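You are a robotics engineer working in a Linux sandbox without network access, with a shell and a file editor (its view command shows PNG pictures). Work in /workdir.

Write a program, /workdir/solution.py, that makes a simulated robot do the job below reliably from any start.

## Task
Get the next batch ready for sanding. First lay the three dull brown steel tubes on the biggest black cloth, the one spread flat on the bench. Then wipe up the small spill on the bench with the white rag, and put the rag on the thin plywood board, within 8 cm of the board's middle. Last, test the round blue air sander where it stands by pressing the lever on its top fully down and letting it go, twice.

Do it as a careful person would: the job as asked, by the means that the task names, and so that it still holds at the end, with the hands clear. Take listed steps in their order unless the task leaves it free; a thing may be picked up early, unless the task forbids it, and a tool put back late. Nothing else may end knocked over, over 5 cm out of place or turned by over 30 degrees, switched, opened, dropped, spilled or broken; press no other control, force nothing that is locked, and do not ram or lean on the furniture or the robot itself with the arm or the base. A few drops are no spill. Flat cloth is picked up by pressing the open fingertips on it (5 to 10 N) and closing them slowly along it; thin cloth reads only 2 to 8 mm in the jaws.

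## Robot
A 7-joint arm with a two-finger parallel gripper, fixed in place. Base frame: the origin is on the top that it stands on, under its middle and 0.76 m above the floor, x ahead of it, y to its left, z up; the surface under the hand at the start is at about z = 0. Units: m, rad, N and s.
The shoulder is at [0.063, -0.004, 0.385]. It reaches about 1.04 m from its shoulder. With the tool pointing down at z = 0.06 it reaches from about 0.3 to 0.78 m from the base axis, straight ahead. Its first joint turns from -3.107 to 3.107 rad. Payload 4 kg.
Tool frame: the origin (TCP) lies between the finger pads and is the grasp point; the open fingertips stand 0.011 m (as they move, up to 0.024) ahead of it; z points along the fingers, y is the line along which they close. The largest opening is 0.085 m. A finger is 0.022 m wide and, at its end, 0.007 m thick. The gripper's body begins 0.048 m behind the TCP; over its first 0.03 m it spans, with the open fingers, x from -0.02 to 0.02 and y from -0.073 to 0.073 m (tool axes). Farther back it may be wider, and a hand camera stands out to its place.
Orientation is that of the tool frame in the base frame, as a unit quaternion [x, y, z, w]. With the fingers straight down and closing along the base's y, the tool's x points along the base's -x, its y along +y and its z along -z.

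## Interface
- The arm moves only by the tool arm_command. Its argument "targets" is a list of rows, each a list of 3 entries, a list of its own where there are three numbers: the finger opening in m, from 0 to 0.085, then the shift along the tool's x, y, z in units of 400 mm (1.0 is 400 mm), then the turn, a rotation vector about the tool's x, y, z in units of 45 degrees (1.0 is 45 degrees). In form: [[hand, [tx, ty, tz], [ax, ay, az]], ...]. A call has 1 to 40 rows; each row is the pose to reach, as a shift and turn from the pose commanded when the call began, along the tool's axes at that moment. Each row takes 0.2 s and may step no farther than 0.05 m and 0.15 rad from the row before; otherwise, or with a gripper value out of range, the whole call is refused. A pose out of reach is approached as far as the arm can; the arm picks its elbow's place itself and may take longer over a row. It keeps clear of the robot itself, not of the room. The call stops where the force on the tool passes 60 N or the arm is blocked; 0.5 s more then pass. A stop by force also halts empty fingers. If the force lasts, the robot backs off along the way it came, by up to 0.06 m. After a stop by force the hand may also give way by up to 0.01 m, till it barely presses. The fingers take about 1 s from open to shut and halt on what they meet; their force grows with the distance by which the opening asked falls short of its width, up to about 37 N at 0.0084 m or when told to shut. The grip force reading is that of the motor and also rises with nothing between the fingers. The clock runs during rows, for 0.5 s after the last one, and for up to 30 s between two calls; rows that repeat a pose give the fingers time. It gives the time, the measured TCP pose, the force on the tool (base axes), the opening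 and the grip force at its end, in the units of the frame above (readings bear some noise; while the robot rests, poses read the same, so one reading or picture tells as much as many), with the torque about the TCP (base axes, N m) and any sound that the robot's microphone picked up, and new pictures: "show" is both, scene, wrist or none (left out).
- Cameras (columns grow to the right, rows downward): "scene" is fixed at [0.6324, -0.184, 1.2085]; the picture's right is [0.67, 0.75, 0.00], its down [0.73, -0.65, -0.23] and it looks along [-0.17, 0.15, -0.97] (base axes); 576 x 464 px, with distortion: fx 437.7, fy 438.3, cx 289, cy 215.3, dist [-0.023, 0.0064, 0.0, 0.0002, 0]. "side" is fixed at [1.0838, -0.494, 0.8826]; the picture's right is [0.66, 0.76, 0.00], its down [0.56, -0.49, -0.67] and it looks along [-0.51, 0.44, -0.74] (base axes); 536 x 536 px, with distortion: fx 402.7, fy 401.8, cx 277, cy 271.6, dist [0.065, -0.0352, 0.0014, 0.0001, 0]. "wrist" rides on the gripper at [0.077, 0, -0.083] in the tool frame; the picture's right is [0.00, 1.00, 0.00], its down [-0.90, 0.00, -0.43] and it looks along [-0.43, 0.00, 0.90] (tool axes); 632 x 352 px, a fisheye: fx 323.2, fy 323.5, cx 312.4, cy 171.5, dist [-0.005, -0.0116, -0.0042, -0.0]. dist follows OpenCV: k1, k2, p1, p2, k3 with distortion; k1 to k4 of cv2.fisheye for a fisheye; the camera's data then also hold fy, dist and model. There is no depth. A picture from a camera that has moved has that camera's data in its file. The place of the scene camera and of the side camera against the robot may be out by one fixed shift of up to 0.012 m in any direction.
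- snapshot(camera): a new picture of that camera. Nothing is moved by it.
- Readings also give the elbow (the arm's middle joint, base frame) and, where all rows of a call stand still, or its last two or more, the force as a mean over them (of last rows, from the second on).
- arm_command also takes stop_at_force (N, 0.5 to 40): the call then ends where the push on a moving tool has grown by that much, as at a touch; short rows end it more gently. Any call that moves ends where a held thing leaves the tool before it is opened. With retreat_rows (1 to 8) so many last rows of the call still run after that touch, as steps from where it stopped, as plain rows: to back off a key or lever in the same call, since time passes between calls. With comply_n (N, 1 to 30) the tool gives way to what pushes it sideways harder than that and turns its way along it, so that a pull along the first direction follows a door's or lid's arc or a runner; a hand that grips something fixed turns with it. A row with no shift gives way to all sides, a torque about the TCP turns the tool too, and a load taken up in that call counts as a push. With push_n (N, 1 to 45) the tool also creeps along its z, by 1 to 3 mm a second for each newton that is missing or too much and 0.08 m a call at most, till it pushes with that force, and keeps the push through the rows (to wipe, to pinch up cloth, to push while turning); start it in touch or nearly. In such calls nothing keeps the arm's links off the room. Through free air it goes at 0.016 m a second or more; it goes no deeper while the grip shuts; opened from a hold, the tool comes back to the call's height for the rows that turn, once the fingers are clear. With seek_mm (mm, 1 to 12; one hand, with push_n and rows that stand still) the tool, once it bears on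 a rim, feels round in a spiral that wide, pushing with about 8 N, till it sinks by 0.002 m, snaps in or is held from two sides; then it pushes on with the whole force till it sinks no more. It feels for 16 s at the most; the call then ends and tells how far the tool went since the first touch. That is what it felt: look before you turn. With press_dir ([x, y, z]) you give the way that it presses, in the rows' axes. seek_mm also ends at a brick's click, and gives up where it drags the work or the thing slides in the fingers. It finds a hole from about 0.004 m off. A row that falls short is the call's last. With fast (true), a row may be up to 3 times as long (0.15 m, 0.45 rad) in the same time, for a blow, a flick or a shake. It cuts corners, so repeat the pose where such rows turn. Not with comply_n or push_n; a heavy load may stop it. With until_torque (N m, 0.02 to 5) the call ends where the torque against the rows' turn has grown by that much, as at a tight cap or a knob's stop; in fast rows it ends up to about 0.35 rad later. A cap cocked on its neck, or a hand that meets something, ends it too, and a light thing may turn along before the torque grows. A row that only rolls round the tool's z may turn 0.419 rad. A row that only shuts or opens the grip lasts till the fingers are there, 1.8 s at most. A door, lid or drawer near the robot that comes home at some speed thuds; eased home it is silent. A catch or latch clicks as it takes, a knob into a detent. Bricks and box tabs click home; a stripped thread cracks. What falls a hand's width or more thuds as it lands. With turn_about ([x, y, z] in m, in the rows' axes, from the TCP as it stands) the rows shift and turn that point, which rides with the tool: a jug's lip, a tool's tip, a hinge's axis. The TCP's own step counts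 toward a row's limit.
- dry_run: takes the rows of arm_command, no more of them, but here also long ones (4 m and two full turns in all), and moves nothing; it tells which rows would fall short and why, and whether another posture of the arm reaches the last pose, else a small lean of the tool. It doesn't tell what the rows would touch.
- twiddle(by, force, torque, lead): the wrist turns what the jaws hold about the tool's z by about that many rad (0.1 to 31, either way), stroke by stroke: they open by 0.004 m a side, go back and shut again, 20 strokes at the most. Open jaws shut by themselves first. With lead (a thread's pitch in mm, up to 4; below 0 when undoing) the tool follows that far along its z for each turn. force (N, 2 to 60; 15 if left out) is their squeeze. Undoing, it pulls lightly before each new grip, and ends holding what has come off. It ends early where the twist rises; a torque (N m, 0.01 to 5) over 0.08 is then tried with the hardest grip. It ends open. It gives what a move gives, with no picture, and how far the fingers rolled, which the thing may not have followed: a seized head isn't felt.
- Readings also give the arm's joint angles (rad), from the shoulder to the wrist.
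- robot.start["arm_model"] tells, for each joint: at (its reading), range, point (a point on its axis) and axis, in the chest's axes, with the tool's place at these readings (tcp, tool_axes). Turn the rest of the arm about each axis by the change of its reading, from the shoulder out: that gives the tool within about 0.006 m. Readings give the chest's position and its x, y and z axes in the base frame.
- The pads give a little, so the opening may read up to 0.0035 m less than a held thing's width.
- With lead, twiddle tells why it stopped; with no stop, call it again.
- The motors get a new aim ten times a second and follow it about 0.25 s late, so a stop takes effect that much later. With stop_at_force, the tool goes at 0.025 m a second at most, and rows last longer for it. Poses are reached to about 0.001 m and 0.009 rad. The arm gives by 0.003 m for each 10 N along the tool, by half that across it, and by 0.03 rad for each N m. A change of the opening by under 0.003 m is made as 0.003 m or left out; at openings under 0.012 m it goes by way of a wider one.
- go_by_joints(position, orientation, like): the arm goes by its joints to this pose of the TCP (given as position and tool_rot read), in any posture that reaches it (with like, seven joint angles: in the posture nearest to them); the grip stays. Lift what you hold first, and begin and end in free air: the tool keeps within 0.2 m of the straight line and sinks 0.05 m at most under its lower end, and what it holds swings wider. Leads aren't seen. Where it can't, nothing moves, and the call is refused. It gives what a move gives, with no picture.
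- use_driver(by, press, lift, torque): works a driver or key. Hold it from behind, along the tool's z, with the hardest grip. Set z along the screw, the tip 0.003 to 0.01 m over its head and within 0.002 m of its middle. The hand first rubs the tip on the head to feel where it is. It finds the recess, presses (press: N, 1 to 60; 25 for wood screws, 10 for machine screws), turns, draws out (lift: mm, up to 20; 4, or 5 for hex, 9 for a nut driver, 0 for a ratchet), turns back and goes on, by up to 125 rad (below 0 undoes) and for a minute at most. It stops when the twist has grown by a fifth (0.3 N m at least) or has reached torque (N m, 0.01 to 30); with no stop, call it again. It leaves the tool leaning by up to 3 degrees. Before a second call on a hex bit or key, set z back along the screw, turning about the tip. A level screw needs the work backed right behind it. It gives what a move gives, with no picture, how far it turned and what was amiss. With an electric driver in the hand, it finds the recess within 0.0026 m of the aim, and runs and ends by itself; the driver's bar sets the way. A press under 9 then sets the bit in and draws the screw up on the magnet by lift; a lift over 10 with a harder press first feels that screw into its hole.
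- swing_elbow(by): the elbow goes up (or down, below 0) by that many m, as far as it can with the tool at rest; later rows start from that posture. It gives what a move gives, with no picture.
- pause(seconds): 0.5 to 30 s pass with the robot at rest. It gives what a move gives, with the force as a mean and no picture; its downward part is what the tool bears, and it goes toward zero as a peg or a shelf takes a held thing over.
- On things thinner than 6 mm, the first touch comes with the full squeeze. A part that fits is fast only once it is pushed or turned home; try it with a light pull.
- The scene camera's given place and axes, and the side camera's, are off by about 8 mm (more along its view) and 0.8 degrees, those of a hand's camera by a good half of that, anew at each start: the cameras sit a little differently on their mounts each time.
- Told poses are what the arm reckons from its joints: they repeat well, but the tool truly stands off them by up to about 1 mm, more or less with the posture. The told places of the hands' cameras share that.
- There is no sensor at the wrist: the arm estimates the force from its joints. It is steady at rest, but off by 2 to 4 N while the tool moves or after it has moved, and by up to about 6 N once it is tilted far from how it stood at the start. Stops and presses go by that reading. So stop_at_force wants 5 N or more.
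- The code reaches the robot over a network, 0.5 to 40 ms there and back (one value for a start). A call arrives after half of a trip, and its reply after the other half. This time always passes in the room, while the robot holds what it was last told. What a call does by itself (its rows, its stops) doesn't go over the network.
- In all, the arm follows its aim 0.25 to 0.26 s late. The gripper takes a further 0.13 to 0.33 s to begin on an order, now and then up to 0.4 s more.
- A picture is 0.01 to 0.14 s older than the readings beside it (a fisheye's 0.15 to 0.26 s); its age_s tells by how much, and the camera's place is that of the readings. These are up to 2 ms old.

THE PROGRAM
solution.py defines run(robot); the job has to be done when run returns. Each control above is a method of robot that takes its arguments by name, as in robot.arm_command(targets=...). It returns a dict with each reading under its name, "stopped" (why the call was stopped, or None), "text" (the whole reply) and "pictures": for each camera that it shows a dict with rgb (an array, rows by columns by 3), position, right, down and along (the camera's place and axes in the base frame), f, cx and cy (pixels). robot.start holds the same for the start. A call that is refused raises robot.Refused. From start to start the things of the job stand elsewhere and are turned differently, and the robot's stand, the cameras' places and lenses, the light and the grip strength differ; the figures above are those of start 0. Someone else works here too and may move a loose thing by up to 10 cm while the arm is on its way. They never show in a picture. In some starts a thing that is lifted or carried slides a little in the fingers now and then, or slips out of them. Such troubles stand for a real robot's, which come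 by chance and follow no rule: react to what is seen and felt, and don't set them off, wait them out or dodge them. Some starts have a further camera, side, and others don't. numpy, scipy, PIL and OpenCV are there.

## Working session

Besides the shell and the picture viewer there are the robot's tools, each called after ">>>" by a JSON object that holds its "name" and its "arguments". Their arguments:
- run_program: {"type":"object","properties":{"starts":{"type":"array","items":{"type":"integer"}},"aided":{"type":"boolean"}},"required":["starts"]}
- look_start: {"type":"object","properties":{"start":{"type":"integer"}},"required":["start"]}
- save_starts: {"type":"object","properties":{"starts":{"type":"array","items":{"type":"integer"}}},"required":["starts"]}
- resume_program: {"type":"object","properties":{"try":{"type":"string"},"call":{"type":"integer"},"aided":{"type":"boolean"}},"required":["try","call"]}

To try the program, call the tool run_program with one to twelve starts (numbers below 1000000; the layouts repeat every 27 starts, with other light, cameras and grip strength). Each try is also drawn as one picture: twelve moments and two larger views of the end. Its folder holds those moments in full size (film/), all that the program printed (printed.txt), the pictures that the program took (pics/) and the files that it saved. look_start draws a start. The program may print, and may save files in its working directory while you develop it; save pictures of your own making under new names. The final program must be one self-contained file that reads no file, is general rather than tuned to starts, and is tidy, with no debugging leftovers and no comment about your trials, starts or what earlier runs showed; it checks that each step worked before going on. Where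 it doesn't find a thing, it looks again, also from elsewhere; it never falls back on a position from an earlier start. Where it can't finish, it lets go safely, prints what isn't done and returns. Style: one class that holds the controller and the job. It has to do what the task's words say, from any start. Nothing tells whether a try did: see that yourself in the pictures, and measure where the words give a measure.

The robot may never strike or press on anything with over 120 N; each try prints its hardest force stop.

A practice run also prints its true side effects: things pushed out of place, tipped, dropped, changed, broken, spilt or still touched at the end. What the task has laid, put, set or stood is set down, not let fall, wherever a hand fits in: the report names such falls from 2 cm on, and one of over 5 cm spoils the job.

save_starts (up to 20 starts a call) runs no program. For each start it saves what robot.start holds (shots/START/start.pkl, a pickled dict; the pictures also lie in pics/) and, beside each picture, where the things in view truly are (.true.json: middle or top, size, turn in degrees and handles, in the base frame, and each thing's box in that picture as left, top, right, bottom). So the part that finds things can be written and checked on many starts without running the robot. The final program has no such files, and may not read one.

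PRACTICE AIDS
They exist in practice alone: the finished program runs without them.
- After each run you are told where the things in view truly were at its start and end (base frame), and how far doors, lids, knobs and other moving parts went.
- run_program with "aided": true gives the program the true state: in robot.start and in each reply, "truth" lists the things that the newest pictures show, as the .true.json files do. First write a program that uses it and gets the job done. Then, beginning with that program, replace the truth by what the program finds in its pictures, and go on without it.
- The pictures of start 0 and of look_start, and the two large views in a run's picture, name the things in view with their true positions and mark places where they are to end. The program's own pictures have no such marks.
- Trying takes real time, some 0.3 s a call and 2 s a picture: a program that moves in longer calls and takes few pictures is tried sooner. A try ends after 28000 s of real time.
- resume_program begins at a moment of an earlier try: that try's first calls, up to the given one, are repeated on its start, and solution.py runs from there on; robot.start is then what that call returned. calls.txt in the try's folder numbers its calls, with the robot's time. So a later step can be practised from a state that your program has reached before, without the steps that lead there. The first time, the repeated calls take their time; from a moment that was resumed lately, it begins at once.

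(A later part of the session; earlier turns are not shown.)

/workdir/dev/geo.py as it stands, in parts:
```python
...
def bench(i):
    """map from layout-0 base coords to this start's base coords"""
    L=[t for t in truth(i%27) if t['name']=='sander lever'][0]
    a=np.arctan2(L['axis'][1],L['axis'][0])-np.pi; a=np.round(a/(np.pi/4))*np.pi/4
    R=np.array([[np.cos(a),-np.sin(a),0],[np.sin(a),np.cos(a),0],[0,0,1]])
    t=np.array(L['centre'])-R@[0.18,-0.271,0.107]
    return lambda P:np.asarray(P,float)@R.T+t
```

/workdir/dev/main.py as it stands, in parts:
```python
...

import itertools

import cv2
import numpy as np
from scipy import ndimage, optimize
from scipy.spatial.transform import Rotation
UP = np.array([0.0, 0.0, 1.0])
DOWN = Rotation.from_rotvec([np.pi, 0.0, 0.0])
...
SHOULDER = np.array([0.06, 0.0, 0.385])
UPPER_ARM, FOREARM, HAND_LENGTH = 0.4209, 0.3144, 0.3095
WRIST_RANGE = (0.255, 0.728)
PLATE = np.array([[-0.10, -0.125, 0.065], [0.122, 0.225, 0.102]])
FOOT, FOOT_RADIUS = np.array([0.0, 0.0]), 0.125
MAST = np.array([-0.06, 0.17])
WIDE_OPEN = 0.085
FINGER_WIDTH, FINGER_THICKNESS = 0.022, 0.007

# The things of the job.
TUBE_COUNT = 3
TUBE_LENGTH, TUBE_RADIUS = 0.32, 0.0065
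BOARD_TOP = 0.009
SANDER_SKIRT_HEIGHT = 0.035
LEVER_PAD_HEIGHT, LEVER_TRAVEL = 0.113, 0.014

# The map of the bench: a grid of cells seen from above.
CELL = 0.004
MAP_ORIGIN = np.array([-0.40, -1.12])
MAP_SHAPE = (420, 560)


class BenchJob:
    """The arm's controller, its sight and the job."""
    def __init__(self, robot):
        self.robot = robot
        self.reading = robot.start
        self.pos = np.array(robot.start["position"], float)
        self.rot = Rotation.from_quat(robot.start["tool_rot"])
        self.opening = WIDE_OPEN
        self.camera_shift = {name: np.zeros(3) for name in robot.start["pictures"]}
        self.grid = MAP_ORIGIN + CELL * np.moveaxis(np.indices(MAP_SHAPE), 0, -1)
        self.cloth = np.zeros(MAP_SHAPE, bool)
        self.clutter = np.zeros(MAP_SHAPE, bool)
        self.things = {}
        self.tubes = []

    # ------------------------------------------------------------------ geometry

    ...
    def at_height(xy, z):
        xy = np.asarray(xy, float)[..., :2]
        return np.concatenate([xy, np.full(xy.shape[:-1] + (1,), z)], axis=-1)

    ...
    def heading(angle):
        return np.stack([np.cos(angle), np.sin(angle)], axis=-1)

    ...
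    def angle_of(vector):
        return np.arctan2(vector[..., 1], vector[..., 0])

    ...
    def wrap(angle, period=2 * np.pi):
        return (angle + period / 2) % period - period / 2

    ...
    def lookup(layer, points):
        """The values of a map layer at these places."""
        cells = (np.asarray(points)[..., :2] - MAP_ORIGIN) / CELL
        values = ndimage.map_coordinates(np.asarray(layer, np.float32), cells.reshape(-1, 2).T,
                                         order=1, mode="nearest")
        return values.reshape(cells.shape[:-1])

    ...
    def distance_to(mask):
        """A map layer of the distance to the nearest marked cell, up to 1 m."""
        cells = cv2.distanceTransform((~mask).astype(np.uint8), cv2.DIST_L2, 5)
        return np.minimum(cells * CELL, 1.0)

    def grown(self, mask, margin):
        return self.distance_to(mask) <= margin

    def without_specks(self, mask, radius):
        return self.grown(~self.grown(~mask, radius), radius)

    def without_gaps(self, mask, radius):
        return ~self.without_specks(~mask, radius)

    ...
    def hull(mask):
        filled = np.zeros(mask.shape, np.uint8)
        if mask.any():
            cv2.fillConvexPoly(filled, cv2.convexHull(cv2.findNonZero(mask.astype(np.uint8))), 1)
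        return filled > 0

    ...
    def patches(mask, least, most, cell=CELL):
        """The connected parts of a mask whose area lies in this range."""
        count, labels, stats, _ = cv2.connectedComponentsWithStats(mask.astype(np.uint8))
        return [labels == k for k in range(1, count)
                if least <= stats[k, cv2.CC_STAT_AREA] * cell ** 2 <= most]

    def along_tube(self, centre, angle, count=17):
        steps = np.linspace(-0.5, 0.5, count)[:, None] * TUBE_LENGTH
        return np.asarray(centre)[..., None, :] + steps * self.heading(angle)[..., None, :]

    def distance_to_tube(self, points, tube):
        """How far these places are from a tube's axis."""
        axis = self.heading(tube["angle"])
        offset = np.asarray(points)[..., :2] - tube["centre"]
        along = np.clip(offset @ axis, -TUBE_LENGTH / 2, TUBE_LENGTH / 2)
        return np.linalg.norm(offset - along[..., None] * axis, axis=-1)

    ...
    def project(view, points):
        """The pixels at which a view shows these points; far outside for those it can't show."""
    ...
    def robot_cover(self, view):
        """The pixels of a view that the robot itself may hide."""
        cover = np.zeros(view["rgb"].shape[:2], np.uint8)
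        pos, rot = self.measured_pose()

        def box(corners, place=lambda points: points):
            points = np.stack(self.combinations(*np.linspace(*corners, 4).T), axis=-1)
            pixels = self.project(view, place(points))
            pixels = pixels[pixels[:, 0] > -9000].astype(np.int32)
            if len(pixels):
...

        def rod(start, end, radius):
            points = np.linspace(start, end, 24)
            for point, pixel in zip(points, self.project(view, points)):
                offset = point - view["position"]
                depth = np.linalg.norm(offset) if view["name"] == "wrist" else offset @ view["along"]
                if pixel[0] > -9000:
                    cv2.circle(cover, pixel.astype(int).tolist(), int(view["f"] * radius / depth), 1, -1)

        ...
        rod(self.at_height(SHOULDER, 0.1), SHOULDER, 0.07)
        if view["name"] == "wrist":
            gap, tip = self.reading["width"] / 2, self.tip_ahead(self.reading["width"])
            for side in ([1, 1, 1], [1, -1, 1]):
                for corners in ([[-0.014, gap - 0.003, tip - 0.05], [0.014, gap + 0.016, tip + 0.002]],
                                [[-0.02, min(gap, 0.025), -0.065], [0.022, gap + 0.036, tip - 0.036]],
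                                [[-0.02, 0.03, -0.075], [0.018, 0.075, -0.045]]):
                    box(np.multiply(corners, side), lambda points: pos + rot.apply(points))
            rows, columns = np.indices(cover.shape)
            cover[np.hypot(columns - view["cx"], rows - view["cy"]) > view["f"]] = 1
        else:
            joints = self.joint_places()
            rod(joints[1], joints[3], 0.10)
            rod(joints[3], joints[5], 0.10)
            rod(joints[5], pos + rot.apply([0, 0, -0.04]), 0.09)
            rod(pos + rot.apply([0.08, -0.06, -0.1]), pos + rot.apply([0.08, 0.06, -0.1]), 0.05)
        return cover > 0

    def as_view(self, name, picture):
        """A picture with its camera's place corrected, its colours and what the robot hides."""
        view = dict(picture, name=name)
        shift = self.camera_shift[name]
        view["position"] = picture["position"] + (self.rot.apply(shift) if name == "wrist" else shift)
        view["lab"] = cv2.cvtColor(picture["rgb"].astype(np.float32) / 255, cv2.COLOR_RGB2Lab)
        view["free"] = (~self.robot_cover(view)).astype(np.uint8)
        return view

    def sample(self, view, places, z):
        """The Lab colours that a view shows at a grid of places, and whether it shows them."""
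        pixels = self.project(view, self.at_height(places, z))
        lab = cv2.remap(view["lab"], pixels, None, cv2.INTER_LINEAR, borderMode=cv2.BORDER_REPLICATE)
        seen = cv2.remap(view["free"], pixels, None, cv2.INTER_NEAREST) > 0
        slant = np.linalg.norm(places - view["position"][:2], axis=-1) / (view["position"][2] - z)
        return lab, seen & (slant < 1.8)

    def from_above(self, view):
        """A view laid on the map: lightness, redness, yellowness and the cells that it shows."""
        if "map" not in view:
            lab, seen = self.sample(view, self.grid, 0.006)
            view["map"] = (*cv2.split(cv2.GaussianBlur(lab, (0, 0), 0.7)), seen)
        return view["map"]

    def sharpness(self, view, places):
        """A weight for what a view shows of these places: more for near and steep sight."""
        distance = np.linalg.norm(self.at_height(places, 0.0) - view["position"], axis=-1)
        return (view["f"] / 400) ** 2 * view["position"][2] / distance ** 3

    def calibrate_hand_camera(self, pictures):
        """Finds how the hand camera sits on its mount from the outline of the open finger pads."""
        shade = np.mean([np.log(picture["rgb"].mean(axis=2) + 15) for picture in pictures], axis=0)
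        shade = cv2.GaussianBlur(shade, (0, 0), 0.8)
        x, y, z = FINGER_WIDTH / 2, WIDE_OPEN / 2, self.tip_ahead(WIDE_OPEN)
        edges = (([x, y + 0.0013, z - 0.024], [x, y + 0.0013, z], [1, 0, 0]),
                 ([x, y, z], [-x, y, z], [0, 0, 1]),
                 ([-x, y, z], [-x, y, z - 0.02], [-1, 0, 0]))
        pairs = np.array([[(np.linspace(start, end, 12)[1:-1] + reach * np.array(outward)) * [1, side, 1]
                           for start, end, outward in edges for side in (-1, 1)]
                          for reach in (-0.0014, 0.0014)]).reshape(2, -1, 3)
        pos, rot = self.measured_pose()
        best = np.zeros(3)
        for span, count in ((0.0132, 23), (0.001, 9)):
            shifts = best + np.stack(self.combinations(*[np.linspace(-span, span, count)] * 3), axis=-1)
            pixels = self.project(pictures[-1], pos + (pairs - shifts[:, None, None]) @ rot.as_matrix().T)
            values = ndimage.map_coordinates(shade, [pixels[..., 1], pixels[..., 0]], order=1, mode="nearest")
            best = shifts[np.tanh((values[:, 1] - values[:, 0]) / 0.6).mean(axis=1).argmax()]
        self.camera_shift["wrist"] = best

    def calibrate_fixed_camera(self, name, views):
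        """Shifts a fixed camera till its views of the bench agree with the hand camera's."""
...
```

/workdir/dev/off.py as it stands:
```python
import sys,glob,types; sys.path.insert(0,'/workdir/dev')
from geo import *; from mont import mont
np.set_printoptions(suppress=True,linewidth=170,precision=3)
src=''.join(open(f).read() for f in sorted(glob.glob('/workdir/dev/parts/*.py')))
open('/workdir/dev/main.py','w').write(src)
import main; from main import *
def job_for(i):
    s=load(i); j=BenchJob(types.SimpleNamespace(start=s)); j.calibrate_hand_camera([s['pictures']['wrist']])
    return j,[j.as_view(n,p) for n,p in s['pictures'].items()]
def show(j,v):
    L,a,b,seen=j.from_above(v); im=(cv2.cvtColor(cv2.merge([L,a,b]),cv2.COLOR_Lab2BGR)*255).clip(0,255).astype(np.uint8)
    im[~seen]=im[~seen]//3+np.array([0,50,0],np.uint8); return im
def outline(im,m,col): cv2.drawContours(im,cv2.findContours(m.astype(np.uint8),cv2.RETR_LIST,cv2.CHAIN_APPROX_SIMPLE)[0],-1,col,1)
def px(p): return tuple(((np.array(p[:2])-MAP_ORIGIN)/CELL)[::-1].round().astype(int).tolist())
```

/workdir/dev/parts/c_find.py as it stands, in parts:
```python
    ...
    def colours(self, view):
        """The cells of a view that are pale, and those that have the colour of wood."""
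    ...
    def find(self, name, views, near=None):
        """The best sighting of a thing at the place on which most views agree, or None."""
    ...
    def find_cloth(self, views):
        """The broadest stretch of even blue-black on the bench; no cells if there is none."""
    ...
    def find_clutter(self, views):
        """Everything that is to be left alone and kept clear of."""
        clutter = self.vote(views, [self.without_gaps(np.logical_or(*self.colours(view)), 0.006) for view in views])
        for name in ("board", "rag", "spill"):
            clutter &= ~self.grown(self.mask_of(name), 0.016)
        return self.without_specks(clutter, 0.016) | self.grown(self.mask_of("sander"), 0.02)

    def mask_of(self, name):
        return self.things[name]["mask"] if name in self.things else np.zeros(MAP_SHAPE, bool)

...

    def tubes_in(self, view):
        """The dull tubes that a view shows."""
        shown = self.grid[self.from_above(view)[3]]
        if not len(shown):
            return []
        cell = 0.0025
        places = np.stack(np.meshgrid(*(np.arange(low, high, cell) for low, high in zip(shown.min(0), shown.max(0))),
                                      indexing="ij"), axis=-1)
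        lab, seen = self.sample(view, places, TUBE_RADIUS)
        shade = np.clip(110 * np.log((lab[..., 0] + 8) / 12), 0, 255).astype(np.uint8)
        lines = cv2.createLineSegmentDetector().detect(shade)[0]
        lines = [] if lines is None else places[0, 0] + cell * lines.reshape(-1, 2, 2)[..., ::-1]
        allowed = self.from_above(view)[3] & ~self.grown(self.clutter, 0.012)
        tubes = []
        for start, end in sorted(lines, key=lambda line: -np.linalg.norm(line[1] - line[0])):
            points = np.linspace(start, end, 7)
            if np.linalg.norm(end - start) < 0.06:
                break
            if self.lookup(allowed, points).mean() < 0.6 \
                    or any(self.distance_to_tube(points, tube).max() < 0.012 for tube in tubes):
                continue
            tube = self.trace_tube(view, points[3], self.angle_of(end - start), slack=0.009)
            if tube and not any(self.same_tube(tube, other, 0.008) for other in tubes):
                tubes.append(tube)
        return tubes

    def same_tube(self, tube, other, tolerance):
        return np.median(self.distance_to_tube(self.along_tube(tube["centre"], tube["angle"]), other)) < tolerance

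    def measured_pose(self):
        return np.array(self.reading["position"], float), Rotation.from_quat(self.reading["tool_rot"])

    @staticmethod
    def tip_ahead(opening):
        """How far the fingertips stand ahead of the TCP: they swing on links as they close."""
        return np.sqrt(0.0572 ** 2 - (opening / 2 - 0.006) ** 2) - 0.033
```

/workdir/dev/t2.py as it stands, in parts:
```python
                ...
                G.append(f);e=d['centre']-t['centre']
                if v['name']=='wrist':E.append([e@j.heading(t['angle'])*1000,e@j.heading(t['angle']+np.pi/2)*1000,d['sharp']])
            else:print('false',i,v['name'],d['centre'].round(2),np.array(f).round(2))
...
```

```bash
cd /workdir/dev; sed -i "s/d\['sharp'\]/d['weight']/" t2.py; python3 t2.py $(seq 0 39) > /tmp/o.txt; grep -c false /tmp/o.txt; grep -v false /tmp/o.txt | tr '\n' ' '; grep false /tmp/o.txt | sort -t'[' -k3 -r | head -22
```

```text
16
miss 0 wrist [0.922 0.215] 0.55 miss 7 wrist [ 0.777 -0.091] 0.58 miss 30 wrist [0.869 0.167] 0.76 1.584193229675293 294 [[0.15]  [0.18]  [0.31]  [0.77]  [0.96]  [0.96]  [0.96]] 67 [[ 0.836  0.878  0.068]  [ 3.887  2.834  0.69 ]  [ 7.23   4.102  1.238]  [10.111  4.918  1.551]  [21.475  6.03   3.273]] false 27 side [ 0.3  -1.13] [0.3]
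false 15 side [ 0.47 -1.16] [0.39]
false 20 scene [ 1.34 -0.55] [0.33]
false 24 wrist [ 0.89 -0.56] [0.2]
false 12 side [0.55 0.59] [0.24]
false 10 scene [0.12 0.19] [0.24]
false 6 scene [ 0.48 -0.99] [0.21]
false 6 scene [ 0.05 -0.56] [0.21]
false 33 scene [ 0.44 -1.07] [0.21]
false 23 side [ 0.87 -0.57] [0.21]
false 27 side [ 0.87 -0.59] [0.17]
false 12 side [0.19 0.73] [0.16]
false 35 side [ 0.1  -0.52] [0.15]
false 31 side [ 0.09 -0.54] [0.15]
false 27 scene [ 0.06 -0.57] [0.15]
false 21 side [ 1.05 -0.09] [0.15]
```

```bash
cd /workdir/dev; python3 - <<'E'
s=open('parts/c_find.py').read()
s=s[:s.index('    def measured_pose')]
s+='''    def update_tubes(self, views):
        """Replaces what is known of the tubes by what these views show; hidden ones are kept."""
        sightings = [dict(tube, views={k}) for k, view in enumerate(views) for tube in self.tubes_in(view)]
        tubes = []
        for sighting in sorted(sightings, key=lambda tube: -tube["weight"]):
            same = [tube for tube in tubes if not tube["views"] & sighting["views"] and self.tube_gap(sighting, tube) < 0.025]
            if same:
                tube = min(same, key=lambda tube: self.tube_gap(sighting, tube))
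                tube["views"] |= sighting["views"]
                tube["score"] += sighting["score"]
            else:
                tubes.append(sighting)
        tubes = [tube for tube in tubes if self.radius_of(tube["centre"]) < 1.12 and
                 (tube["score"] > 0.42 or any(self.tube_gap(tube, old) < 0.025 for old in self.tubes))]
        for old in self.tubes:
            points = self.along_tube(old["centre"], old["angle"])
            same = [tube for tube in tubes if self.tube_gap(old, tube) < 0.025]
            if not same and all(self.lookup(self.from_above(view)[3], points).mean() < 0.75 for view in views):
                tubes.append(old)
            for tube in same:
                tube["score"] = max(tube["score"], old["score"])
        self.tubes = tubes

    def find_lever_pad(self, view, near):
        """The middle of the pale square pad on the sander's lever, or None."""
        cell = 0.001
        places = near + cell * (np.moveaxis(np.indices((261, 261)), 0, -1) - 130)
        lab, seen = self.sample(view, places, LEVER_PAD_HEIGHT)
        light, red, yellow = cv2.split(cv2.GaussianBlur(lab, (0, 0), 1.0))
        blue = seen & (yellow < -15) & (red < -0.35 * yellow)
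        if blue.sum() * cell ** 2 < 0.0003:
            return None
        grey = light * (seen & (np.abs(red) < 8) & (np.abs(yellow) < 13))
        plateau = cv2.erode(grey, cv2.getStructuringElement(cv2.MORPH_ELLIPSE, (29, 29)))
        plateau[ndimage.distance_transform_edt(~ndimage.binary_opening(blue, iterations=2)) * cell > 0.07] = 0
        if plateau.max() < 45:
            return None
        patch = max(self.patches(grey > 0.85 * plateau.max(), 0.0, 1.0, cell), key=lambda part: plateau[part].max())
        depth = ndimage.distance_transform_edt(patch) * cell
        return places[depth > depth.max() - 0.002].mean(axis=0) if 0.014 < depth.max() < 0.028 else None

    def find_smears(self, view, place):
        """The wet spots around this place, and how much of the bench there the view shows."""
        cell = 0.002
        offsets = cell * (np.moveaxis(np.indices((181, 181)), 0, -1) - 90)
        radius = np.linalg.norm(offsets, axis=-1)
        lab, seen = self.sample(view, place + offsets, 0.0)
        light, red, yellow = cv2.split(cv2.GaussianBlur(lab, (0, 0), 0.8))
        pale = self.without_specks(self.colours(view)[0], 0.016)
        things = self.clutter | self.mask_of("board") | self.hull(self.cloth) | pale
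        bare = ndimage.binary_erosion(seen, iterations=4) & (self.lookup(self.distance_to(things), place + offsets) > 0.022)
        if not bare.any():
            return np.empty((0, 2)), 0.0
        glow = light + yellow - 0.6 * red
        ground = cv2.medianBlur(np.clip(2 * np.where(bare, glow, np.median(glow[bare])), 0, 255).astype(np.uint8), 61) / 2
        wet = np.zeros_like(bare)
        for spot in self.patches(seen & (glow > ground + 9), 2e-5, 1.0, cell):
            if bare[spot].mean() > 0.7:
                wet |= spot & (radius < 0.14)
        return (place + offsets)[wet], bare[radius < 0.07].mean()

    def refit_board(self, views):
        """Fits the board's known outline to what shows of it beside the rag and the arm."""
        board = self.things["board"]
        evidence = np.zeros(MAP_SHAPE)
        for view in views:
            pale, wood = self.colours(view)
            shown = self.from_above(view)[3] & ~self.grown(self.without_gaps(pale, 0.03), 0.004)
            evidence += shown * np.where(wood & ~self.clutter, 1.0, -1.0) * self.sharpness(view, board["centre"])
        evidence = np.tanh(2 * evidence).astype(np.float32)
        shape = self.grid[::2, ::2][board["mask"][::2, ::2]] - board["centre"]
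        best = np.zeros(3)
        for reach, turn, count in ((0.12, 0.6, 13), (0.016, 0.08, 9)):
            moves = best + np.stack(self.combinations(*(np.linspace(-r, r, count) for r in (reach, reach, turn))), axis=-1)
            points = board["centre"] + moves[:, None, :2] + self.turned(shape, moves[:, 2])
            fit = self.lookup(evidence, points).mean(axis=1) - np.linalg.norm(moves * [0.6, 0.6, 0.05], axis=1)
            best, outline = moves[fit.argmax()], points[fit.argmax()]
        mask = np.zeros(MAP_SHAPE, bool)
        mask[tuple(np.clip(np.round((outline - MAP_ORIGIN) / CELL), 0, np.subtract(MAP_SHAPE, 1)).astype(int).T)] = True
        if np.linalg.norm(best[:2]) > 0.012:
            self.things["board"] = dict(board, centre=board["centre"] + best[:2], mask=self.hull(mask))

'''
s=s.replace('''    def same_tube(self, tube, other, tolerance):
        return np.median(self.distance_to_tube(self.along_tube(tube["centre"], tube["angle"]), other)) < tolerance
''','''    def tube_gap(self, tube, other):
        """How far one sighting of a tube lies from another."""
        return np.median(self.distance_to_tube(self.along_tube(tube["centre"], tube["angle"]), other))
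''').replace("not any(self.same_tube(tube, other, 0.008) for other in tubes)","all(self.tube_gap(tube, other) > 0.008 for other in tubes)")
open('parts/c_find.py','w').write(s)
s=open('parts/a_head.py').read()
s=s.replace('''    @staticmethod
    def combinations''','''    @staticmethod
    def radius_of(points):
        return np.linalg.norm(np.asarray(points)[..., :2] - SHOULDER[:2], axis=-1)

    @staticmethod
    def yaw(angle):
        return Rotation.from_rotvec(np.multiply.outer(angle, UP))

    def turned(self, shape, angle):
        """Flat points turned about the origin, once for each angle."""
        return (shape[:, :1] * self.heading(angle)[..., None, :]
                + shape[:, 1:] * self.heading(angle + np.pi / 2)[..., None, :])

    @staticmethod
    def combinations''').replace("import itertools\n\n","").replace("import ndimage, optimize","import ndimage")
s=s.replace('''FINGER_WIDTH, FINGER_THICKNESS = 0.022, 0.007
''','''FINGER_WIDTH, FINGER_THICKNESS = 0.022, 0.007
ROLL_LIMIT = 2.2
HAND_OUTLINE = np.array(
    [[x * i, y * k, z] for x, y, z in ((0.014, 0.036, -0.012), (0.02, 0.062, -0.05), (0.02, 0.073, -0.08),
                                      (0.038, 0.04, -0.07), (0.042, 0.042, -0.15))
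     for i in (-1, 1) for k in (-1, 0, 1)]
    + [[x, y, -0.08] for x in (0.06, 0.105) for y in (-0.06, -0.03, 0.0, 0.03, 0.06)])
''').replace('''# The map of''','''# How they are handled.
TOUCH_FORCE, PINCH_FORCE, WIPE_FORCE, LEVER_FORCE_LIMIT = 6.0, 7.0, 8.0, 50.0
TUBE_OPENING, RAG_OPENING = 0.028, 0.06
TUBE_LIFT, TUBE_DRAG_LIFT, RAG_LIFT, TRAVEL_HEIGHT = 0.04, 0.008, 0.18, 0.18
RAG_TOLERANCE = 0.05
DRY_AREA = 6e-5

# The map of''').replace('''        self.tubes = []
''','''        self.tubes = []
        self.rag_shape = None
''')
open('parts/a_head.py','w').write(s)
s=open('parts/b_cam.py').read()
s=s.replace('''            rows, columns = np.indices(cover.shape)
''','''            if self.rag_shape is not None:
                for point in pos + rot.apply(self.hanging_rag()):
                    rod(point, point, 0.018, 1)
            rows, columns = np.indices(cover.shape)
''').replace("def rod(start, end, radius):","def rod(start, end, radius, count=24):").replace("np.linspace(start, end, 24)","np.linspace(start, end, count)")
s=s.replace('"""The pixels of a view that the robot itself may hide."""','"""The pixels of a view that the robot, or the rag in its hand, may hide."""')
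open('parts/b_cam.py','w').write(s)
E
cat > parts/d_move.py <<'E'
    # ------------------------------------------------------------------ moving

    def measured_pose(self):
        return np.array(self.reading["position"], float), Rotation.from_quat(self.reading["tool_rot"])

    @staticmethod
    def tip_ahead(opening):
        """How far the fingertips stand ahead of the TCP: they swing on links as they close."""
        return np.sqrt(0.0572 ** 2 - (opening / 2 - 0.006) ** 2) - 0.033

    def tip_drop(self, axes, opening):
        """How far the lowest corner of the fingertips lies under the TCP, given the tool's axes."""
        extent = [FINGER_WIDTH / 2, opening / 2 + FINGER_THICKNESS, self.tip_ahead(opening)]
        return np.abs(axes[..., 2, :]) @ extent

    @staticmethod
    def wrist_distance(pos, pointing):
        return np.linalg.norm(pos - HAND_LENGTH * pointing - SHOULDER, axis=-1)

    def allows(self, pos, rot):
        """Whether the arm reaches a pose with its hand clear of the bench and of its own stand."""
        hand = pos + rot.apply(HAND_OUTLINE)
        outside = np.maximum(PLATE[0] * [1, 1, -1] - hand, hand - PLATE[1])
        return (WRIST_RANGE[0] < self.wrist_distance(pos, rot.apply(UP)) < WRIST_RANGE[1] + 0.003
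                and abs(self.to_polar(pos, rot)[5]) < ROLL_LIMIT
                and hand[:, 2].min() > 0.008
                and np.linalg.norm(np.maximum(outside, 0), axis=1).min() > 0.018
                and self.radius_of(hand).min() > 0.09
                and np.linalg.norm(hand[:, :2] - MAST, axis=1).min() > 0.08)

    def to_polar(self, pos, rot):
        """A pose as the arm sees it: azimuth, radius, height, the tool's two leans and its roll."""
        azimuth = self.angle_of(pos - SHOULDER)
        local = self.yaw(-azimuth) * rot
        pointing = local.apply(UP)
        axis = np.cross(pointing, UP)
        size = np.linalg.norm(axis)
        lean = axis / max(size, 1e-9) * np.arctan2(size, -pointing[2])
        roll = (Rotation.from_rotvec(-lean) * local * DOWN.inv()).as_rotvec()[2]
        return np.array([azimuth, self.radius_of(pos), pos[2], lean[0], -lean[1], roll])

    def from_polar(self, polar):
        azimuth, radius, height, sideways, outward, roll = polar
        return (self.at_height(SHOULDER[:2] + radius * self.heading(azimuth), height),
                self.yaw(azimuth) * Rotation.from_rotvec([sideways, -outward, 0.0]) * self.yaw(roll) * DOWN)

    def hand_yaw(self):
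        polar = self.to_polar(self.pos, self.rot)
        return polar[0] + polar[5]

    def tips_at(self, place, height, yaw):
        """The pose that has the shut fingertips here, leaning as little as the arm's reach allows."""
        azimuth, radius = self.angle_of(place - SHOULDER[:2]), self.radius_of(place)
        for outward in np.arange(np.interp(radius, [0.22, 0.42], [-0.36, 0.0]), 1.0, 0.02):
            rot = self.from_polar([azimuth, radius, height, 0.0, outward, yaw - azimuth])[1]
            pos = self.at_height(place, height) - self.tip_ahead(0.0) * rot.apply(UP)
            if self.wrist_distance(pos, rot.apply(UP)) < WRIST_RANGE[1] - 0.035:
                break
        return pos, rot

    def viewpoint(self, place, distance):
        """A pose from which the hand camera looks down on a place."""
        azimuth, radius = self.angle_of(place - SHOULDER[:2]), self.radius_of(place)
        for outward in np.arange(np.interp(radius, [0.1, 0.3, 0.6], [-0.3, 0.05, 0.3]), 1.3, 0.03):
            rot = self.from_polar([azimuth, radius, 0.0, 0.0, outward, 0.0])[1]
            pos = self.at_height(place, 0.0) - rot.apply(distance * np.array([-0.35, 0.0, 0.937]) + [0.077, 0.0, -0.083])
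            if self.wrist_distance(pos, rot.apply(UP)) < WRIST_RANGE[1] - 0.035:
                break
        return pos, rot

    def route(self, corners, step=0.045):
        """The rows of a way through polar poses, swinging round the base."""
        poses = []
        for start, end in zip(corners, corners[1:]):
            count = 1
            while True:
                leg = [self.from_polar(polar) for polar in np.linspace(start, end, count + 1)]
                excess = max(max(np.linalg.norm(b[0] - a[0]) / step, (a[1].inv() * b[1]).magnitude() / 0.14)
                             for a, b in zip(leg, leg[1:]))
                excess = max(excess, np.abs(end - start).max() / count / 0.2)
                if excess <= 1:
                    break
                count = int(np.ceil(count * excess))
            poses += leg[1:]
        return poses

    def send(self, poses, opening=None, **options):
        """Moves through these poses, a row each; False if the arm stopped or fell short."""
        openings = np.broadcast_to(self.opening if opening is None else opening, len(poses))
        for first in range(0, len(poses), 40):
            part = list(zip(poses, openings))[first:first + 40]
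            back = self.rot.inv()
            rows = [[float(width), (back.apply(pos - self.pos) / 0.4).tolist(),
                     ((back * rot).as_rotvec() / (np.pi / 4)).tolist()] for (pos, rot), width in part]
            self.reading = self.robot.arm_command(targets=rows, **options)
            (self.pos, self.rot), self.opening = part[-1]
            pos, rot = self.measured_pose()
            cut_short = bool(self.reading["stopped"]) or "out of reach" in self.reading["text"]
            unloaded = np.linalg.norm(self.reading["wrist_force"]) < 5
            if cut_short or "push_n" in options or (unloaded and np.linalg.norm(pos - self.pos) > 0.002):
                self.pos = pos
            if (cut_short or unloaded) and (rot * self.rot.inv()).magnitude() > 0.02:
                self.rot = rot
            if cut_short:
                return False
        return True

    def glide(self, pos, step=0.03, rest=0, **options):
        """Moves in a straight line, and stays there for some rows."""
        count = max(1, int(np.ceil(np.linalg.norm(pos - self.pos) / step)))
        points = list(np.linspace(self.pos, pos, count + 1)[1:]) + [pos] * rest
        return self.send([(point, self.rot) for point in points], **options)

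    def touch(self, pos):
        """Feels its way towards a position; True if it met something."""
        self.glide(pos, step=0.004, stop_at_force=TOUCH_FORCE)
        return bool(self.reading["stopped"])

    def set_opening(self, opening):
        return self.send([(self.pos, self.rot)] * 2, opening)

    def travel(self, pos, rot, opening=None):
        """Backs out of where the hand is, goes to a pose over everything on the bench, and settles."""
        start, end = self.to_polar(self.pos, self.rot), self.to_polar(pos, rot)
        leaving = [start]
        if self.pos[2] < 0.09:
            leaving.append(self.to_polar(self.pos - 0.03 * self.rot.apply(UP) + 0.03 * UP, self.rot))
        corners = [leaving[-1]]
        if np.linalg.norm((pos - self.pos)[:2]) > 0.12:
            for polar in (leaving[-1], end):
                if polar[2] < TRAVEL_HEIGHT - 0.02:
                    corners.append(np.r_[polar[0], polar[1] - 0.1 * max(polar[4], 0), TRAVEL_HEIGHT, polar[3:]])
        out, way = self.route(leaving, 0.03), self.route(corners + [end]) + [(pos, rot)]
        opening = self.opening if opening is None else opening
        arrived = self.send(out + way, [self.opening] * len(out) + [opening] * len(way))
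        joints = self.reading["joint angles"]
        twisted = joints[5] < 0 or abs(joints[2]) > 1.5 or abs(joints[4]) > 2.0
        if not self.reading["stopped"] and (twisted or not arrived) and min(self.pos[2], pos[2]) > 0.17:
            return self.change_posture(pos, rot) or arrived
        return arrived

    def change_posture(self, pos, rot):
        """Goes to a pose by the joints, in the plain elbow-up posture."""
        polar = self.to_polar(pos, rot)
        try:
            self.reading = self.robot.go_by_joints(position=pos.tolist(), orientation=rot.as_quat().tolist(),
                                                   like=[float(polar[0]), 0.4, 0.0, 1.8, 0.0, 0.9, float(polar[5])])
        except self.robot.Refused:
            return False
        self.pos, self.rot = self.measured_pose() if self.reading["stopped"] else (pos, rot)
        return not self.reading["stopped"]

    # ------------------------------------------------------------------ looking

    def picture(self, camera):
        return self.robot.snapshot(camera=camera)["pictures"][camera]

    def hand_view(self):
        return self.as_view("wrist", self.picture("wrist"))

    def all_views(self):
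        return [self.as_view(name, self.picture(name)) for name in self.camera_shift]

    def survey(self, stops):
        """Views of every camera with the hand over places given by their azimuth and radius."""
        if self.angle_of(self.pos - SHOULDER) > 0:
            stops = stops[::-1]
        views = []
        for azimuth, radius in stops:
            self.travel(*self.viewpoint(SHOULDER[:2] + radius * self.heading(azimuth), 0.58), WIDE_OPEN)
            views += self.all_views()
        return views

    def map_bench(self):
        """Looks the bench over, calibrates the cameras and finds the things of the job."""
        first = [self.as_view(name, picture) for name, picture in self.robot.start["pictures"].items()]
        views = self.survey(FIRST_SURVEY)
        self.calibrate_hand_camera([view for view in first + views if view["name"] == "wrist"])
        for name in self.camera_shift.keys() - {"wrist"}:
            self.calibrate_fixed_camera(name, views)
        self.take_stock(views)
        if len(self.things) < 4 or len(self.tubes) < TUBE_COUNT or not self.cloth.any():
            self.take_stock(views + self.survey(WIDE_SURVEY))

    def take_stock(self, views):
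        for name in ("board", "rag", "spill", "sander"):
            self.find(name, views)
        self.cloth = self.find_cloth(views)
        self.clutter = self.find_clutter(views)
        self.update_tubes(views)

    def inspect(self, name, distance):
        """Takes a close look at a thing, and searches for it if it is no longer there."""
        for _ in range(3):
            if name in self.things:
                place = self.things[name]["centre"]
                self.travel(*self.viewpoint(place, distance), WIDE_OPEN)
                thing = self.find(name, [self.hand_view()], near=place)
                if thing and (thing["whole"] > 0.95 or np.linalg.norm(thing["centre"] - place) < 0.03):
                    return thing
                if thing or self.find(name, self.all_views(), near=place):
                    continue
            if not self.find(name, self.survey(WIDE_SURVEY)):
                return None
        return self.things.get(name)

E
cat > parts/e_tubes.py <<'E'
    # ------------------------------------------------------------------ the tubes

    def free_cloth(self):
        """A map layer of how deep each cell lies inside the bare part of the cloth."""
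        return self.distance_to(~self.cloth | self.clutter | self.grown(self.mask_of("rag"), 0.012))

    def on_cloth(self, tube):
        return self.lookup(self.free_cloth(), self.along_tube(tube["centre"], tube["angle"])).min() > 0.01

    def room_at(self, points, tubes):
        """The distance from these places to the nearest thing on the bench."""
        things = self.clutter | self.mask_of("board") | self.mask_of("rag") | self.mask_of("spill")
        return np.min([self.lookup(self.distance_to(things), points)]
                      + [self.distance_to_tube(points, tube) - TUBE_RADIUS for tube in tubes], axis=0)

    def grasp_pose(self, tube, offset, flip, pitch, bank):
        """The pose of the hand shut on a tube, pitched along it and banked round it, tips just off the bench."""
        frame = self.yaw(tube["angle"]) * Rotation.from_rotvec(np.multiply.outer(bank, [1.0, 0.0, 0.0]))
        rot = frame * Rotation.from_rotvec(np.multiply.outer(pitch, [0.0, 1.0, 0.0])) * self.yaw(flip) * DOWN
        point = self.at_height(tube["centre"] + np.multiply.outer(offset, self.heading(tube["angle"])), TUBE_RADIUS)
        pos = point - (self.tip_ahead(2 * TUBE_RADIUS) - 0.005) * rot.apply(UP)
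        upward = frame.apply(UP)
        rise = (self.tip_drop(rot.as_matrix(), 2 * TUBE_RADIUS) - pos[..., 2]) / upward[..., 2]
        return pos + rise[..., None] * upward, rot

    def plan_grasp(self, tube):
        """The best grasp of a tube: upright, in its middle and with room for the fingers, as far as can be."""
        offset, flip, pitch, bank = self.combinations(
            np.linspace(-0.135, 0.135, 19), [0.0, np.pi], np.radians(np.arange(-52, 53, 4)), np.radians(np.arange(-46, 47, 2)))
        pos, rot = self.grasp_pose(tube, offset, flip, pitch, bank)
        reach = self.wrist_distance(pos, rot.apply(UP))
        along, across = self.combinations([-0.012, 0.0, 0.012], [-0.023, -0.014, 0.014, 0.023])
        spots = np.unique(offset)
        fingers = (tube["centre"] + (spots[:, None] + along)[..., None] * self.heading(tube["angle"])
                   + across[:, None] * self.heading(tube["angle"] + np.pi / 2))
        room = self.room_at(fingers, [other for other in self.tubes if other is not tube]).min(axis=1)
        spot_cost = np.interp(room, [-0.006, 0.003, 0.012], [6.0, 1.0, 0.0]) + 1.5 * self.lookup(self.cloth, fingers).max(axis=1)
        for miss in self.missed_grasps:
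            spot_cost += 0.8 * (np.linalg.norm(fingers.mean(axis=1) - miss, axis=1) < 0.02)
        roll = self.wrap(tube["angle"] + flip - self.angle_of(pos - SHOULDER))
        cost = (np.interp(offset, spots, spot_cost) + 10 * np.abs(offset) + np.abs(pitch) + 5 * np.abs(bank) + 25 * bank ** 2
                + 0.2 * np.abs(roll) + 0.1 * (rot * self.rot.inv()).magnitude() + 5 * np.maximum(0.36 - reach, 0))
        reachable = np.flatnonzero((reach > WRIST_RANGE[0] + 0.01) & (reach < WRIST_RANGE[1]))
        for k in reachable[np.argsort(cost[reachable])][:1500]:
            if self.allows(pos[k], rot[k]):
                firm = abs(bank[k]) < 0.16 and abs(offset[k]) < np.interp(abs(pitch[k]), [0.25, 0.6], [0.07, 0.02])
                return {"shape": (offset[k], flip[k], pitch[k], bank[k]), "pos": pos[k], "rot": rot[k], "firm": firm}
        return None

    def approach_tube(self, tube):
        """Brings the hand just over a tube, looking again on the way. The tube and its grasp, or None."""
        grasp = self.plan_grasp(tube)
        for _ in range(4):
            if grasp is None:
                return None
            self.travel(grasp["pos"] - 0.13 * grasp["rot"].apply(UP) + 0.04 * UP, grasp["rot"], WIDE_OPEN)
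            view = self.hand_view()
            self.update_tubes([view])
            near = [other for other in self.tubes if not self.on_cloth(other) and self.tube_gap(other, tube) < 0.13]
            if not near:
                return None
            tube, planned = min(near, key=lambda other: self.tube_gap(other, tube)), grasp
            grasp = self.plan_grasp(tube)
            if grasp is None or np.linalg.norm(grasp["pos"] - planned["pos"]) > 0.07 \
                    or (grasp["rot"] * planned["rot"].inv()).magnitude() > 0.5:
                continue
            self.travel(grasp["pos"] - 0.04 * grasp["rot"].apply(UP), grasp["rot"], TUBE_OPENING)
            axis = self.sight_along_tube(self.hand_view(), tube)
            if axis:
                tube.update(axis)
                grasp["pos"], grasp["rot"] = self.grasp_pose(tube, *grasp["shape"])
                return tube, grasp
        return None

    def holds_tube(self):
        return 0.007 < self.reading["width"] < 0.018

    def grip_tube(self, grasp):
        """Feels for the bench on both sides of the tube and shuts the fingers just over it."""
        rot, pointing = grasp["rot"], grasp["rot"].apply(UP)
        axes = rot.as_matrix()

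        def lowest(opening):
            return grasp["pos"] + pointing * (self.tip_drop(axes, opening) - grasp["pos"][2]) / pointing[2]

        floor = lowest(TUBE_OPENING)
        self.send(self.route([self.to_polar(self.pos, self.rot), self.to_polar(floor - 0.018 * pointing, rot)], 0.015))
        self.touch(floor + 0.005 * pointing)
        felt = self.measured_pose()[0][2] - floor[2]
        if felt > 0.0045:
            return False
        lift = (max(felt, -0.002) + np.interp(abs(axes[2, 1]), [0.1, 0.35], [0.0012, -0.0008])) * UP
        openings = [0.024, 0.02, 0.016, 0.016, 0.0, 0.0, 0.0]
        self.send([(lowest(max(opening, 2 * TUBE_RADIUS)) + lift, rot) for opening in openings], openings)
        return self.holds_tube()

    def places_on_cloth(self):
        """Places for a tube well inside the bare cloth, beside those that lie there; the best first."""
        depth = self.free_cloth()
        centres = self.grid[::3, ::3][depth[::3, ::3] > 0.04]
        index, angle = self.combinations(np.arange(len(centres)), np.radians(np.arange(0, 180, 10)))
        points = self.along_tube(centres[index], angle, 9)
        margin = self.lookup(depth, points).min(axis=1)
        cost = -np.minimum(margin, 0.1) + 0.1 * np.abs(self.radius_of(centres[index]) - 0.52)
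        usable = margin > 0.025
        for tube in self.tubes:
            usable &= self.distance_to_tube(points, tube).min(axis=1) > 0.042
            if self.on_cloth(tube):
                cost += 0.1 * np.abs(self.wrap(angle - tube["angle"], np.pi))
        return [(centres[index[k]], angle[k]) for k in np.argsort(cost) if usable[k]]

    def places_in_easy_reach(self, tube):
        """Free places near a tube at which the hand can take it upright; the best first."""
        dx, dy, turn = self.combinations(*[np.arange(-0.32, 0.321, 0.02)] * 2, np.radians(np.arange(-45, 46, 15)))
        shift = np.stack([dx, dy], axis=-1)
        centre, angle = tube["centre"] + shift, tube["angle"] + turn
        points = self.along_tube(centre, angle)
        room = self.room_at(points, self.tubes).min(axis=1)
        passage = self.room_at(self.along_tube(centre - shift / 2, angle - turn / 2), self.tubes).min(axis=1)
        radius = self.radius_of(centre)
        cost = (np.hypot(dx, dy) + 0.12 * np.abs(turn) + 0.4 * self.lookup(self.grown(self.cloth, 0.02), points).mean(axis=1)
                + 20 * np.maximum(0.035 - room, 0) + 20 * np.maximum(0.015 - passage, 0)
                + 4 * np.maximum(radius - 0.70, 0) + 4 * np.maximum(0.38 - radius, 0))
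        return [(centre[k], angle[k]) for k in np.argsort(cost)]

    def plan_carry(self, tube, places, lift):
        """The rows that take the held tube, low over the bench, to the first of these places with a clear way."""
        foot = np.linalg.norm(self.grid - FOOT, axis=-1) < FOOT_RADIUS
        room = self.distance_to(self.clutter | foot)
        held = self.rot.inv().apply(self.at_height(self.along_tube(tube["centre"], tube["angle"]), TUBE_RADIUS) - self.pos)
        here = self.to_polar(self.pos, self.rot)
        start = here + [0.0, -0.15 * lift * (here[1] > 0.68), lift, 0.0, 0.0, 0.0]
        for centre, angle in places[:6] + places[6:600:25]:
            ways = []
            for turn in (angle - tube["angle"], angle - tube["angle"] + np.pi):
                pos = self.at_height(centre, lift) + self.yaw(turn).apply(self.pos - self.at_height(tube["centre"], 0.0))
                if not self.allows(pos, self.yaw(turn) * self.rot):
                    continue
                end = self.to_polar(pos, self.yaw(turn) * self.rot)
                middle = np.clip(start[1], 0.42, 0.62)
                for corners in ([start, end], [start, np.r_[start[0], middle, start[2:]], np.r_[end[0], middle, end[2:]], end]):
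                    way = self.route(corners, 0.025)
                    if all(self.allows(p, r) and self.lookup(room, p + r.apply(held)).min() > 0.012 for p, r in way[1:]):
                        ways.append(way)
                        break
            if ways:
                return self.route([here, start], 0.012) + min(ways, key=len)
        return None

    def move_tube(self, tube):
        """Lays a tube on the cloth, or, where it can't be held firmly, first brings it into easy reach."""
        approach = self.approach_tube(tube)
        if approach is None:
            return
        tube, grasp = approach
        if not self.grip_tube(grasp):
            self.missed_grasps.append(grasp["pos"][:2] + 0.02 * grasp["rot"].apply(UP)[:2])
            self.set_opening(TUBE_OPENING)
            return
        self.tubes = [other for other in self.tubes if other is not tube]
        start, start_rot = self.pos, self.rot
        way = ((grasp["firm"] and self.plan_carry(tube, self.places_on_cloth(), TUBE_LIFT))
               or self.plan_carry(tube, self.places_in_easy_reach(tube), TUBE_DRAG_LIFT))
        if way:
            self.send(way)
        if self.holds_tube():
            self.touch(self.at_height(self.pos, start[2] - 0.005))
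        self.send([(self.pos, self.rot)] * 3, [0.017, TUBE_OPENING, TUBE_OPENING])
        turn = self.rot * start_rot.inv()
        self.tubes.append(dict(tube, angle=tube["angle"] + turn.as_rotvec()[2],
                               centre=(self.pos + turn.apply(self.at_height(tube["centre"], 0.0) - start))[:2]))

    def lay_tubes(self):
        """Brings tube after tube onto the cloth, till three are seen lying on it."""
        searches = 0
        for _ in range(14):
            waiting = sorted((tube for tube in self.tubes if not self.on_cloth(tube)), key=lambda tube: -tube["score"])
            missing = TUBE_COUNT - (len(self.tubes) - len(waiting))
            if missing <= 0 or not self.cloth.any():
                break
            if waiting:
                self.move_tube(min(waiting[:missing], key=lambda tube: abs(self.radius_of(tube["centre"]) - 0.5)))
                if self.lookup(self.cloth, self.pos) > 0.5:
                    self.look_at_cloth(self.pos[:2])
            elif searches < 2:
                searches += 1
                self.update_tubes(self.survey(WIDE_SURVEY))
        return sum(self.on_cloth(tube) for tube in self.tubes) >= TUBE_COUNT

    def look_at_cloth(self, place):
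        self.travel(*self.viewpoint(place, 0.45), WIDE_OPEN)
        self.update_tubes(self.all_views())

E
cat > parts/f_rag.py <<'E'
    # ------------------------------------------------------------------ the rag

    def holds_rag(self):
        return self.rag_shape is not None and self.reading["width"] > 0.0006

    def hanging_rag(self):
        """Points of the held rag in the tool frame, drooping from the pinch."""
        spread = np.linalg.norm(self.rag_shape, axis=1, keepdims=True)
        return np.hstack([0.85 * self.rag_shape * [1, -1], self.tip_ahead(0.0) + 0.5 * spread])

    def plan_pinch(self, rag):
        """Where and with what yaw to pinch the rag: near its middle, and if possible not over the black cloth."""
        centres = self.grid[::2, ::2][rag["mask"][::2, ::2]]
        index, roll = self.combinations(np.arange(len(centres)), np.radians(np.arange(-90, 91, 15)))
        place = centres[index]
        yaw = self.angle_of(place - SHOULDER[:2]) + roll
        reach = RAG_OPENING / 2 + FINGER_THICKNESS
        fingers = place[:, None] + self.turned(np.stack(self.combinations([-0.011, 0.011], [-reach, 0, reach]), axis=-1), yaw)
        inside = self.lookup(self.distance_to(~rag["mask"]), fingers).min(axis=1)
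        cloth, board = self.hull(self.cloth), self.mask_of("board")
        off_cloth = self.lookup(self.distance_to(cloth) - self.distance_to(~cloth), fingers).min(axis=1)
        off_edge = self.lookup(self.distance_to(board) + self.distance_to(~board), fingers).min(axis=1)
        cost = (np.linalg.norm(place - rag["centre"], axis=1) + 0.004 * np.abs(roll)
                + 10 * np.maximum(0.014 - inside, 0) + np.interp(off_cloth, [-0.03, 0.0, 0.012], [0.13, 0.08, 0.0])
                + 3 * np.maximum(0.02 - off_edge, 0)
                + np.interp(self.radius_of(place), [0.2, 0.26, 0.3, 0.69, 0.8], [1.0, 0.02, 0.0, 0.0, 0.05]))
        for tube in self.tubes:
            cost += 10 * np.maximum(0.025 - self.distance_to_tube(fingers, tube).min(axis=1), 0)
        for miss in self.missed_grasps:
            cost += 0.04 * (np.linalg.norm(place - miss, axis=1) < 0.02)
        cost += 0.1 * np.abs(roll) * ((self.radius_of(place) > 0.69) | (self.radius_of(place) < 0.26))
        return place[cost.argmin()], yaw[cost.argmin()]

    def pinch_pose(self, place, height, yaw):
        upright = self.at_height(place, height + self.tip_ahead(0.0)), self.yaw(yaw) * DOWN
        return upright if 0.26 <= self.radius_of(place) < 0.6 else self.tips_at(place, height, yaw)

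    def pick_rag(self):
        """Presses the open fingertips on the rag, shuts them slowly and lifts it."""
        for _ in range(5):
            rag = self.inspect("rag", 0.48)
            if rag is None:
                return False
            place, yaw = self.plan_pinch(rag)
            pos, rot = self.pinch_pose(place, 0.0, yaw)
            self.travel(pos + 0.07 * UP, rot, RAG_OPENING)
            if not self.still_there(rag, self.hand_view()):
                continue
            self.glide(pos + 0.025 * UP)
            self.touch(pos - 0.012 * UP)
            openings = [*np.linspace(RAG_OPENING, 0.015, 6)[1:], 0.0, 0.0, 0.0, 0.0]
            self.send([(self.pos, self.rot)] * len(openings), openings, push_n=PINCH_FORCE)
            self.rag_shape = self.turned(self.grid[::4, ::4][rag["mask"][::4, ::4]] - place, -yaw)
            self.glide(self.pos + 0.05 * UP, step=0.015)
            if self.holds_rag():
                self.travel(*self.tips_at(place, RAG_LIFT, yaw))
            if self.holds_rag():
                return True
            self.missed_grasps.append(place)
            self.release_rag()
        return False

    def still_there(self, rag, view):
        """Whether a view shows the rag where it was seen before."""
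        shown = self.from_above(view)[3] & self.grown(rag["mask"], 0.06) & ~self.mask_of("board")
        bright = np.logical_or(*self.colours(view))
        gone = shown & ~bright & ~self.grown(~rag["mask"], 0.022)
        new = shown & self.colours(view)[0] & ~self.grown(rag["mask"], 0.025)
        return self.without_specks(gone | new, 0.008).sum() * CELL ** 2 < 0.002

    def release_rag(self):
        """Opens the fingers, and notes that the rag is now to be looked for under the hand."""
        self.set_opening(RAG_OPENING)
        centre = self.pos[:2] + self.turned(self.rag_shape, self.hand_yaw()).mean(axis=0)
        self.things["rag"] = dict(self.things["rag"], centre=centre, mask=np.zeros(MAP_SHAPE, bool))
        self.rag_shape = None

    def rag_yaw(self, place, shape, layer):
        """The yaw at which the rag, spread round this place, covers the least of a map layer."""
        azimuth = self.angle_of(place - SHOULDER[:2])
        roll = np.linspace(-1.9, 1.9, 39)
        cover = self.lookup(layer, place + self.turned(shape, azimuth + roll)).mean(axis=1)
        return azimuth + roll[np.argmin(cover + 0.04 * np.abs(roll - self.to_polar(self.pos, self.rot)[5]))]

    def look_past_rag(self, place):
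        """Holds the rag aside, so that the hand camera sees this place."""
        view = self.hand_view()
        ring = self.at_height(np.concatenate([place + r * self.heading(np.arange(12) * np.pi / 6) for r in (0.04, 0.09)]), 0.0)
        best, yaw = (np.inf, self.pos, self.rot), self.hand_yaw()
        for distance, angle in zip(*self.combinations([0.1, 0.15, 0.2, 0.25], np.arange(16) * np.pi / 8)):
            spot = place + distance * self.heading(angle)
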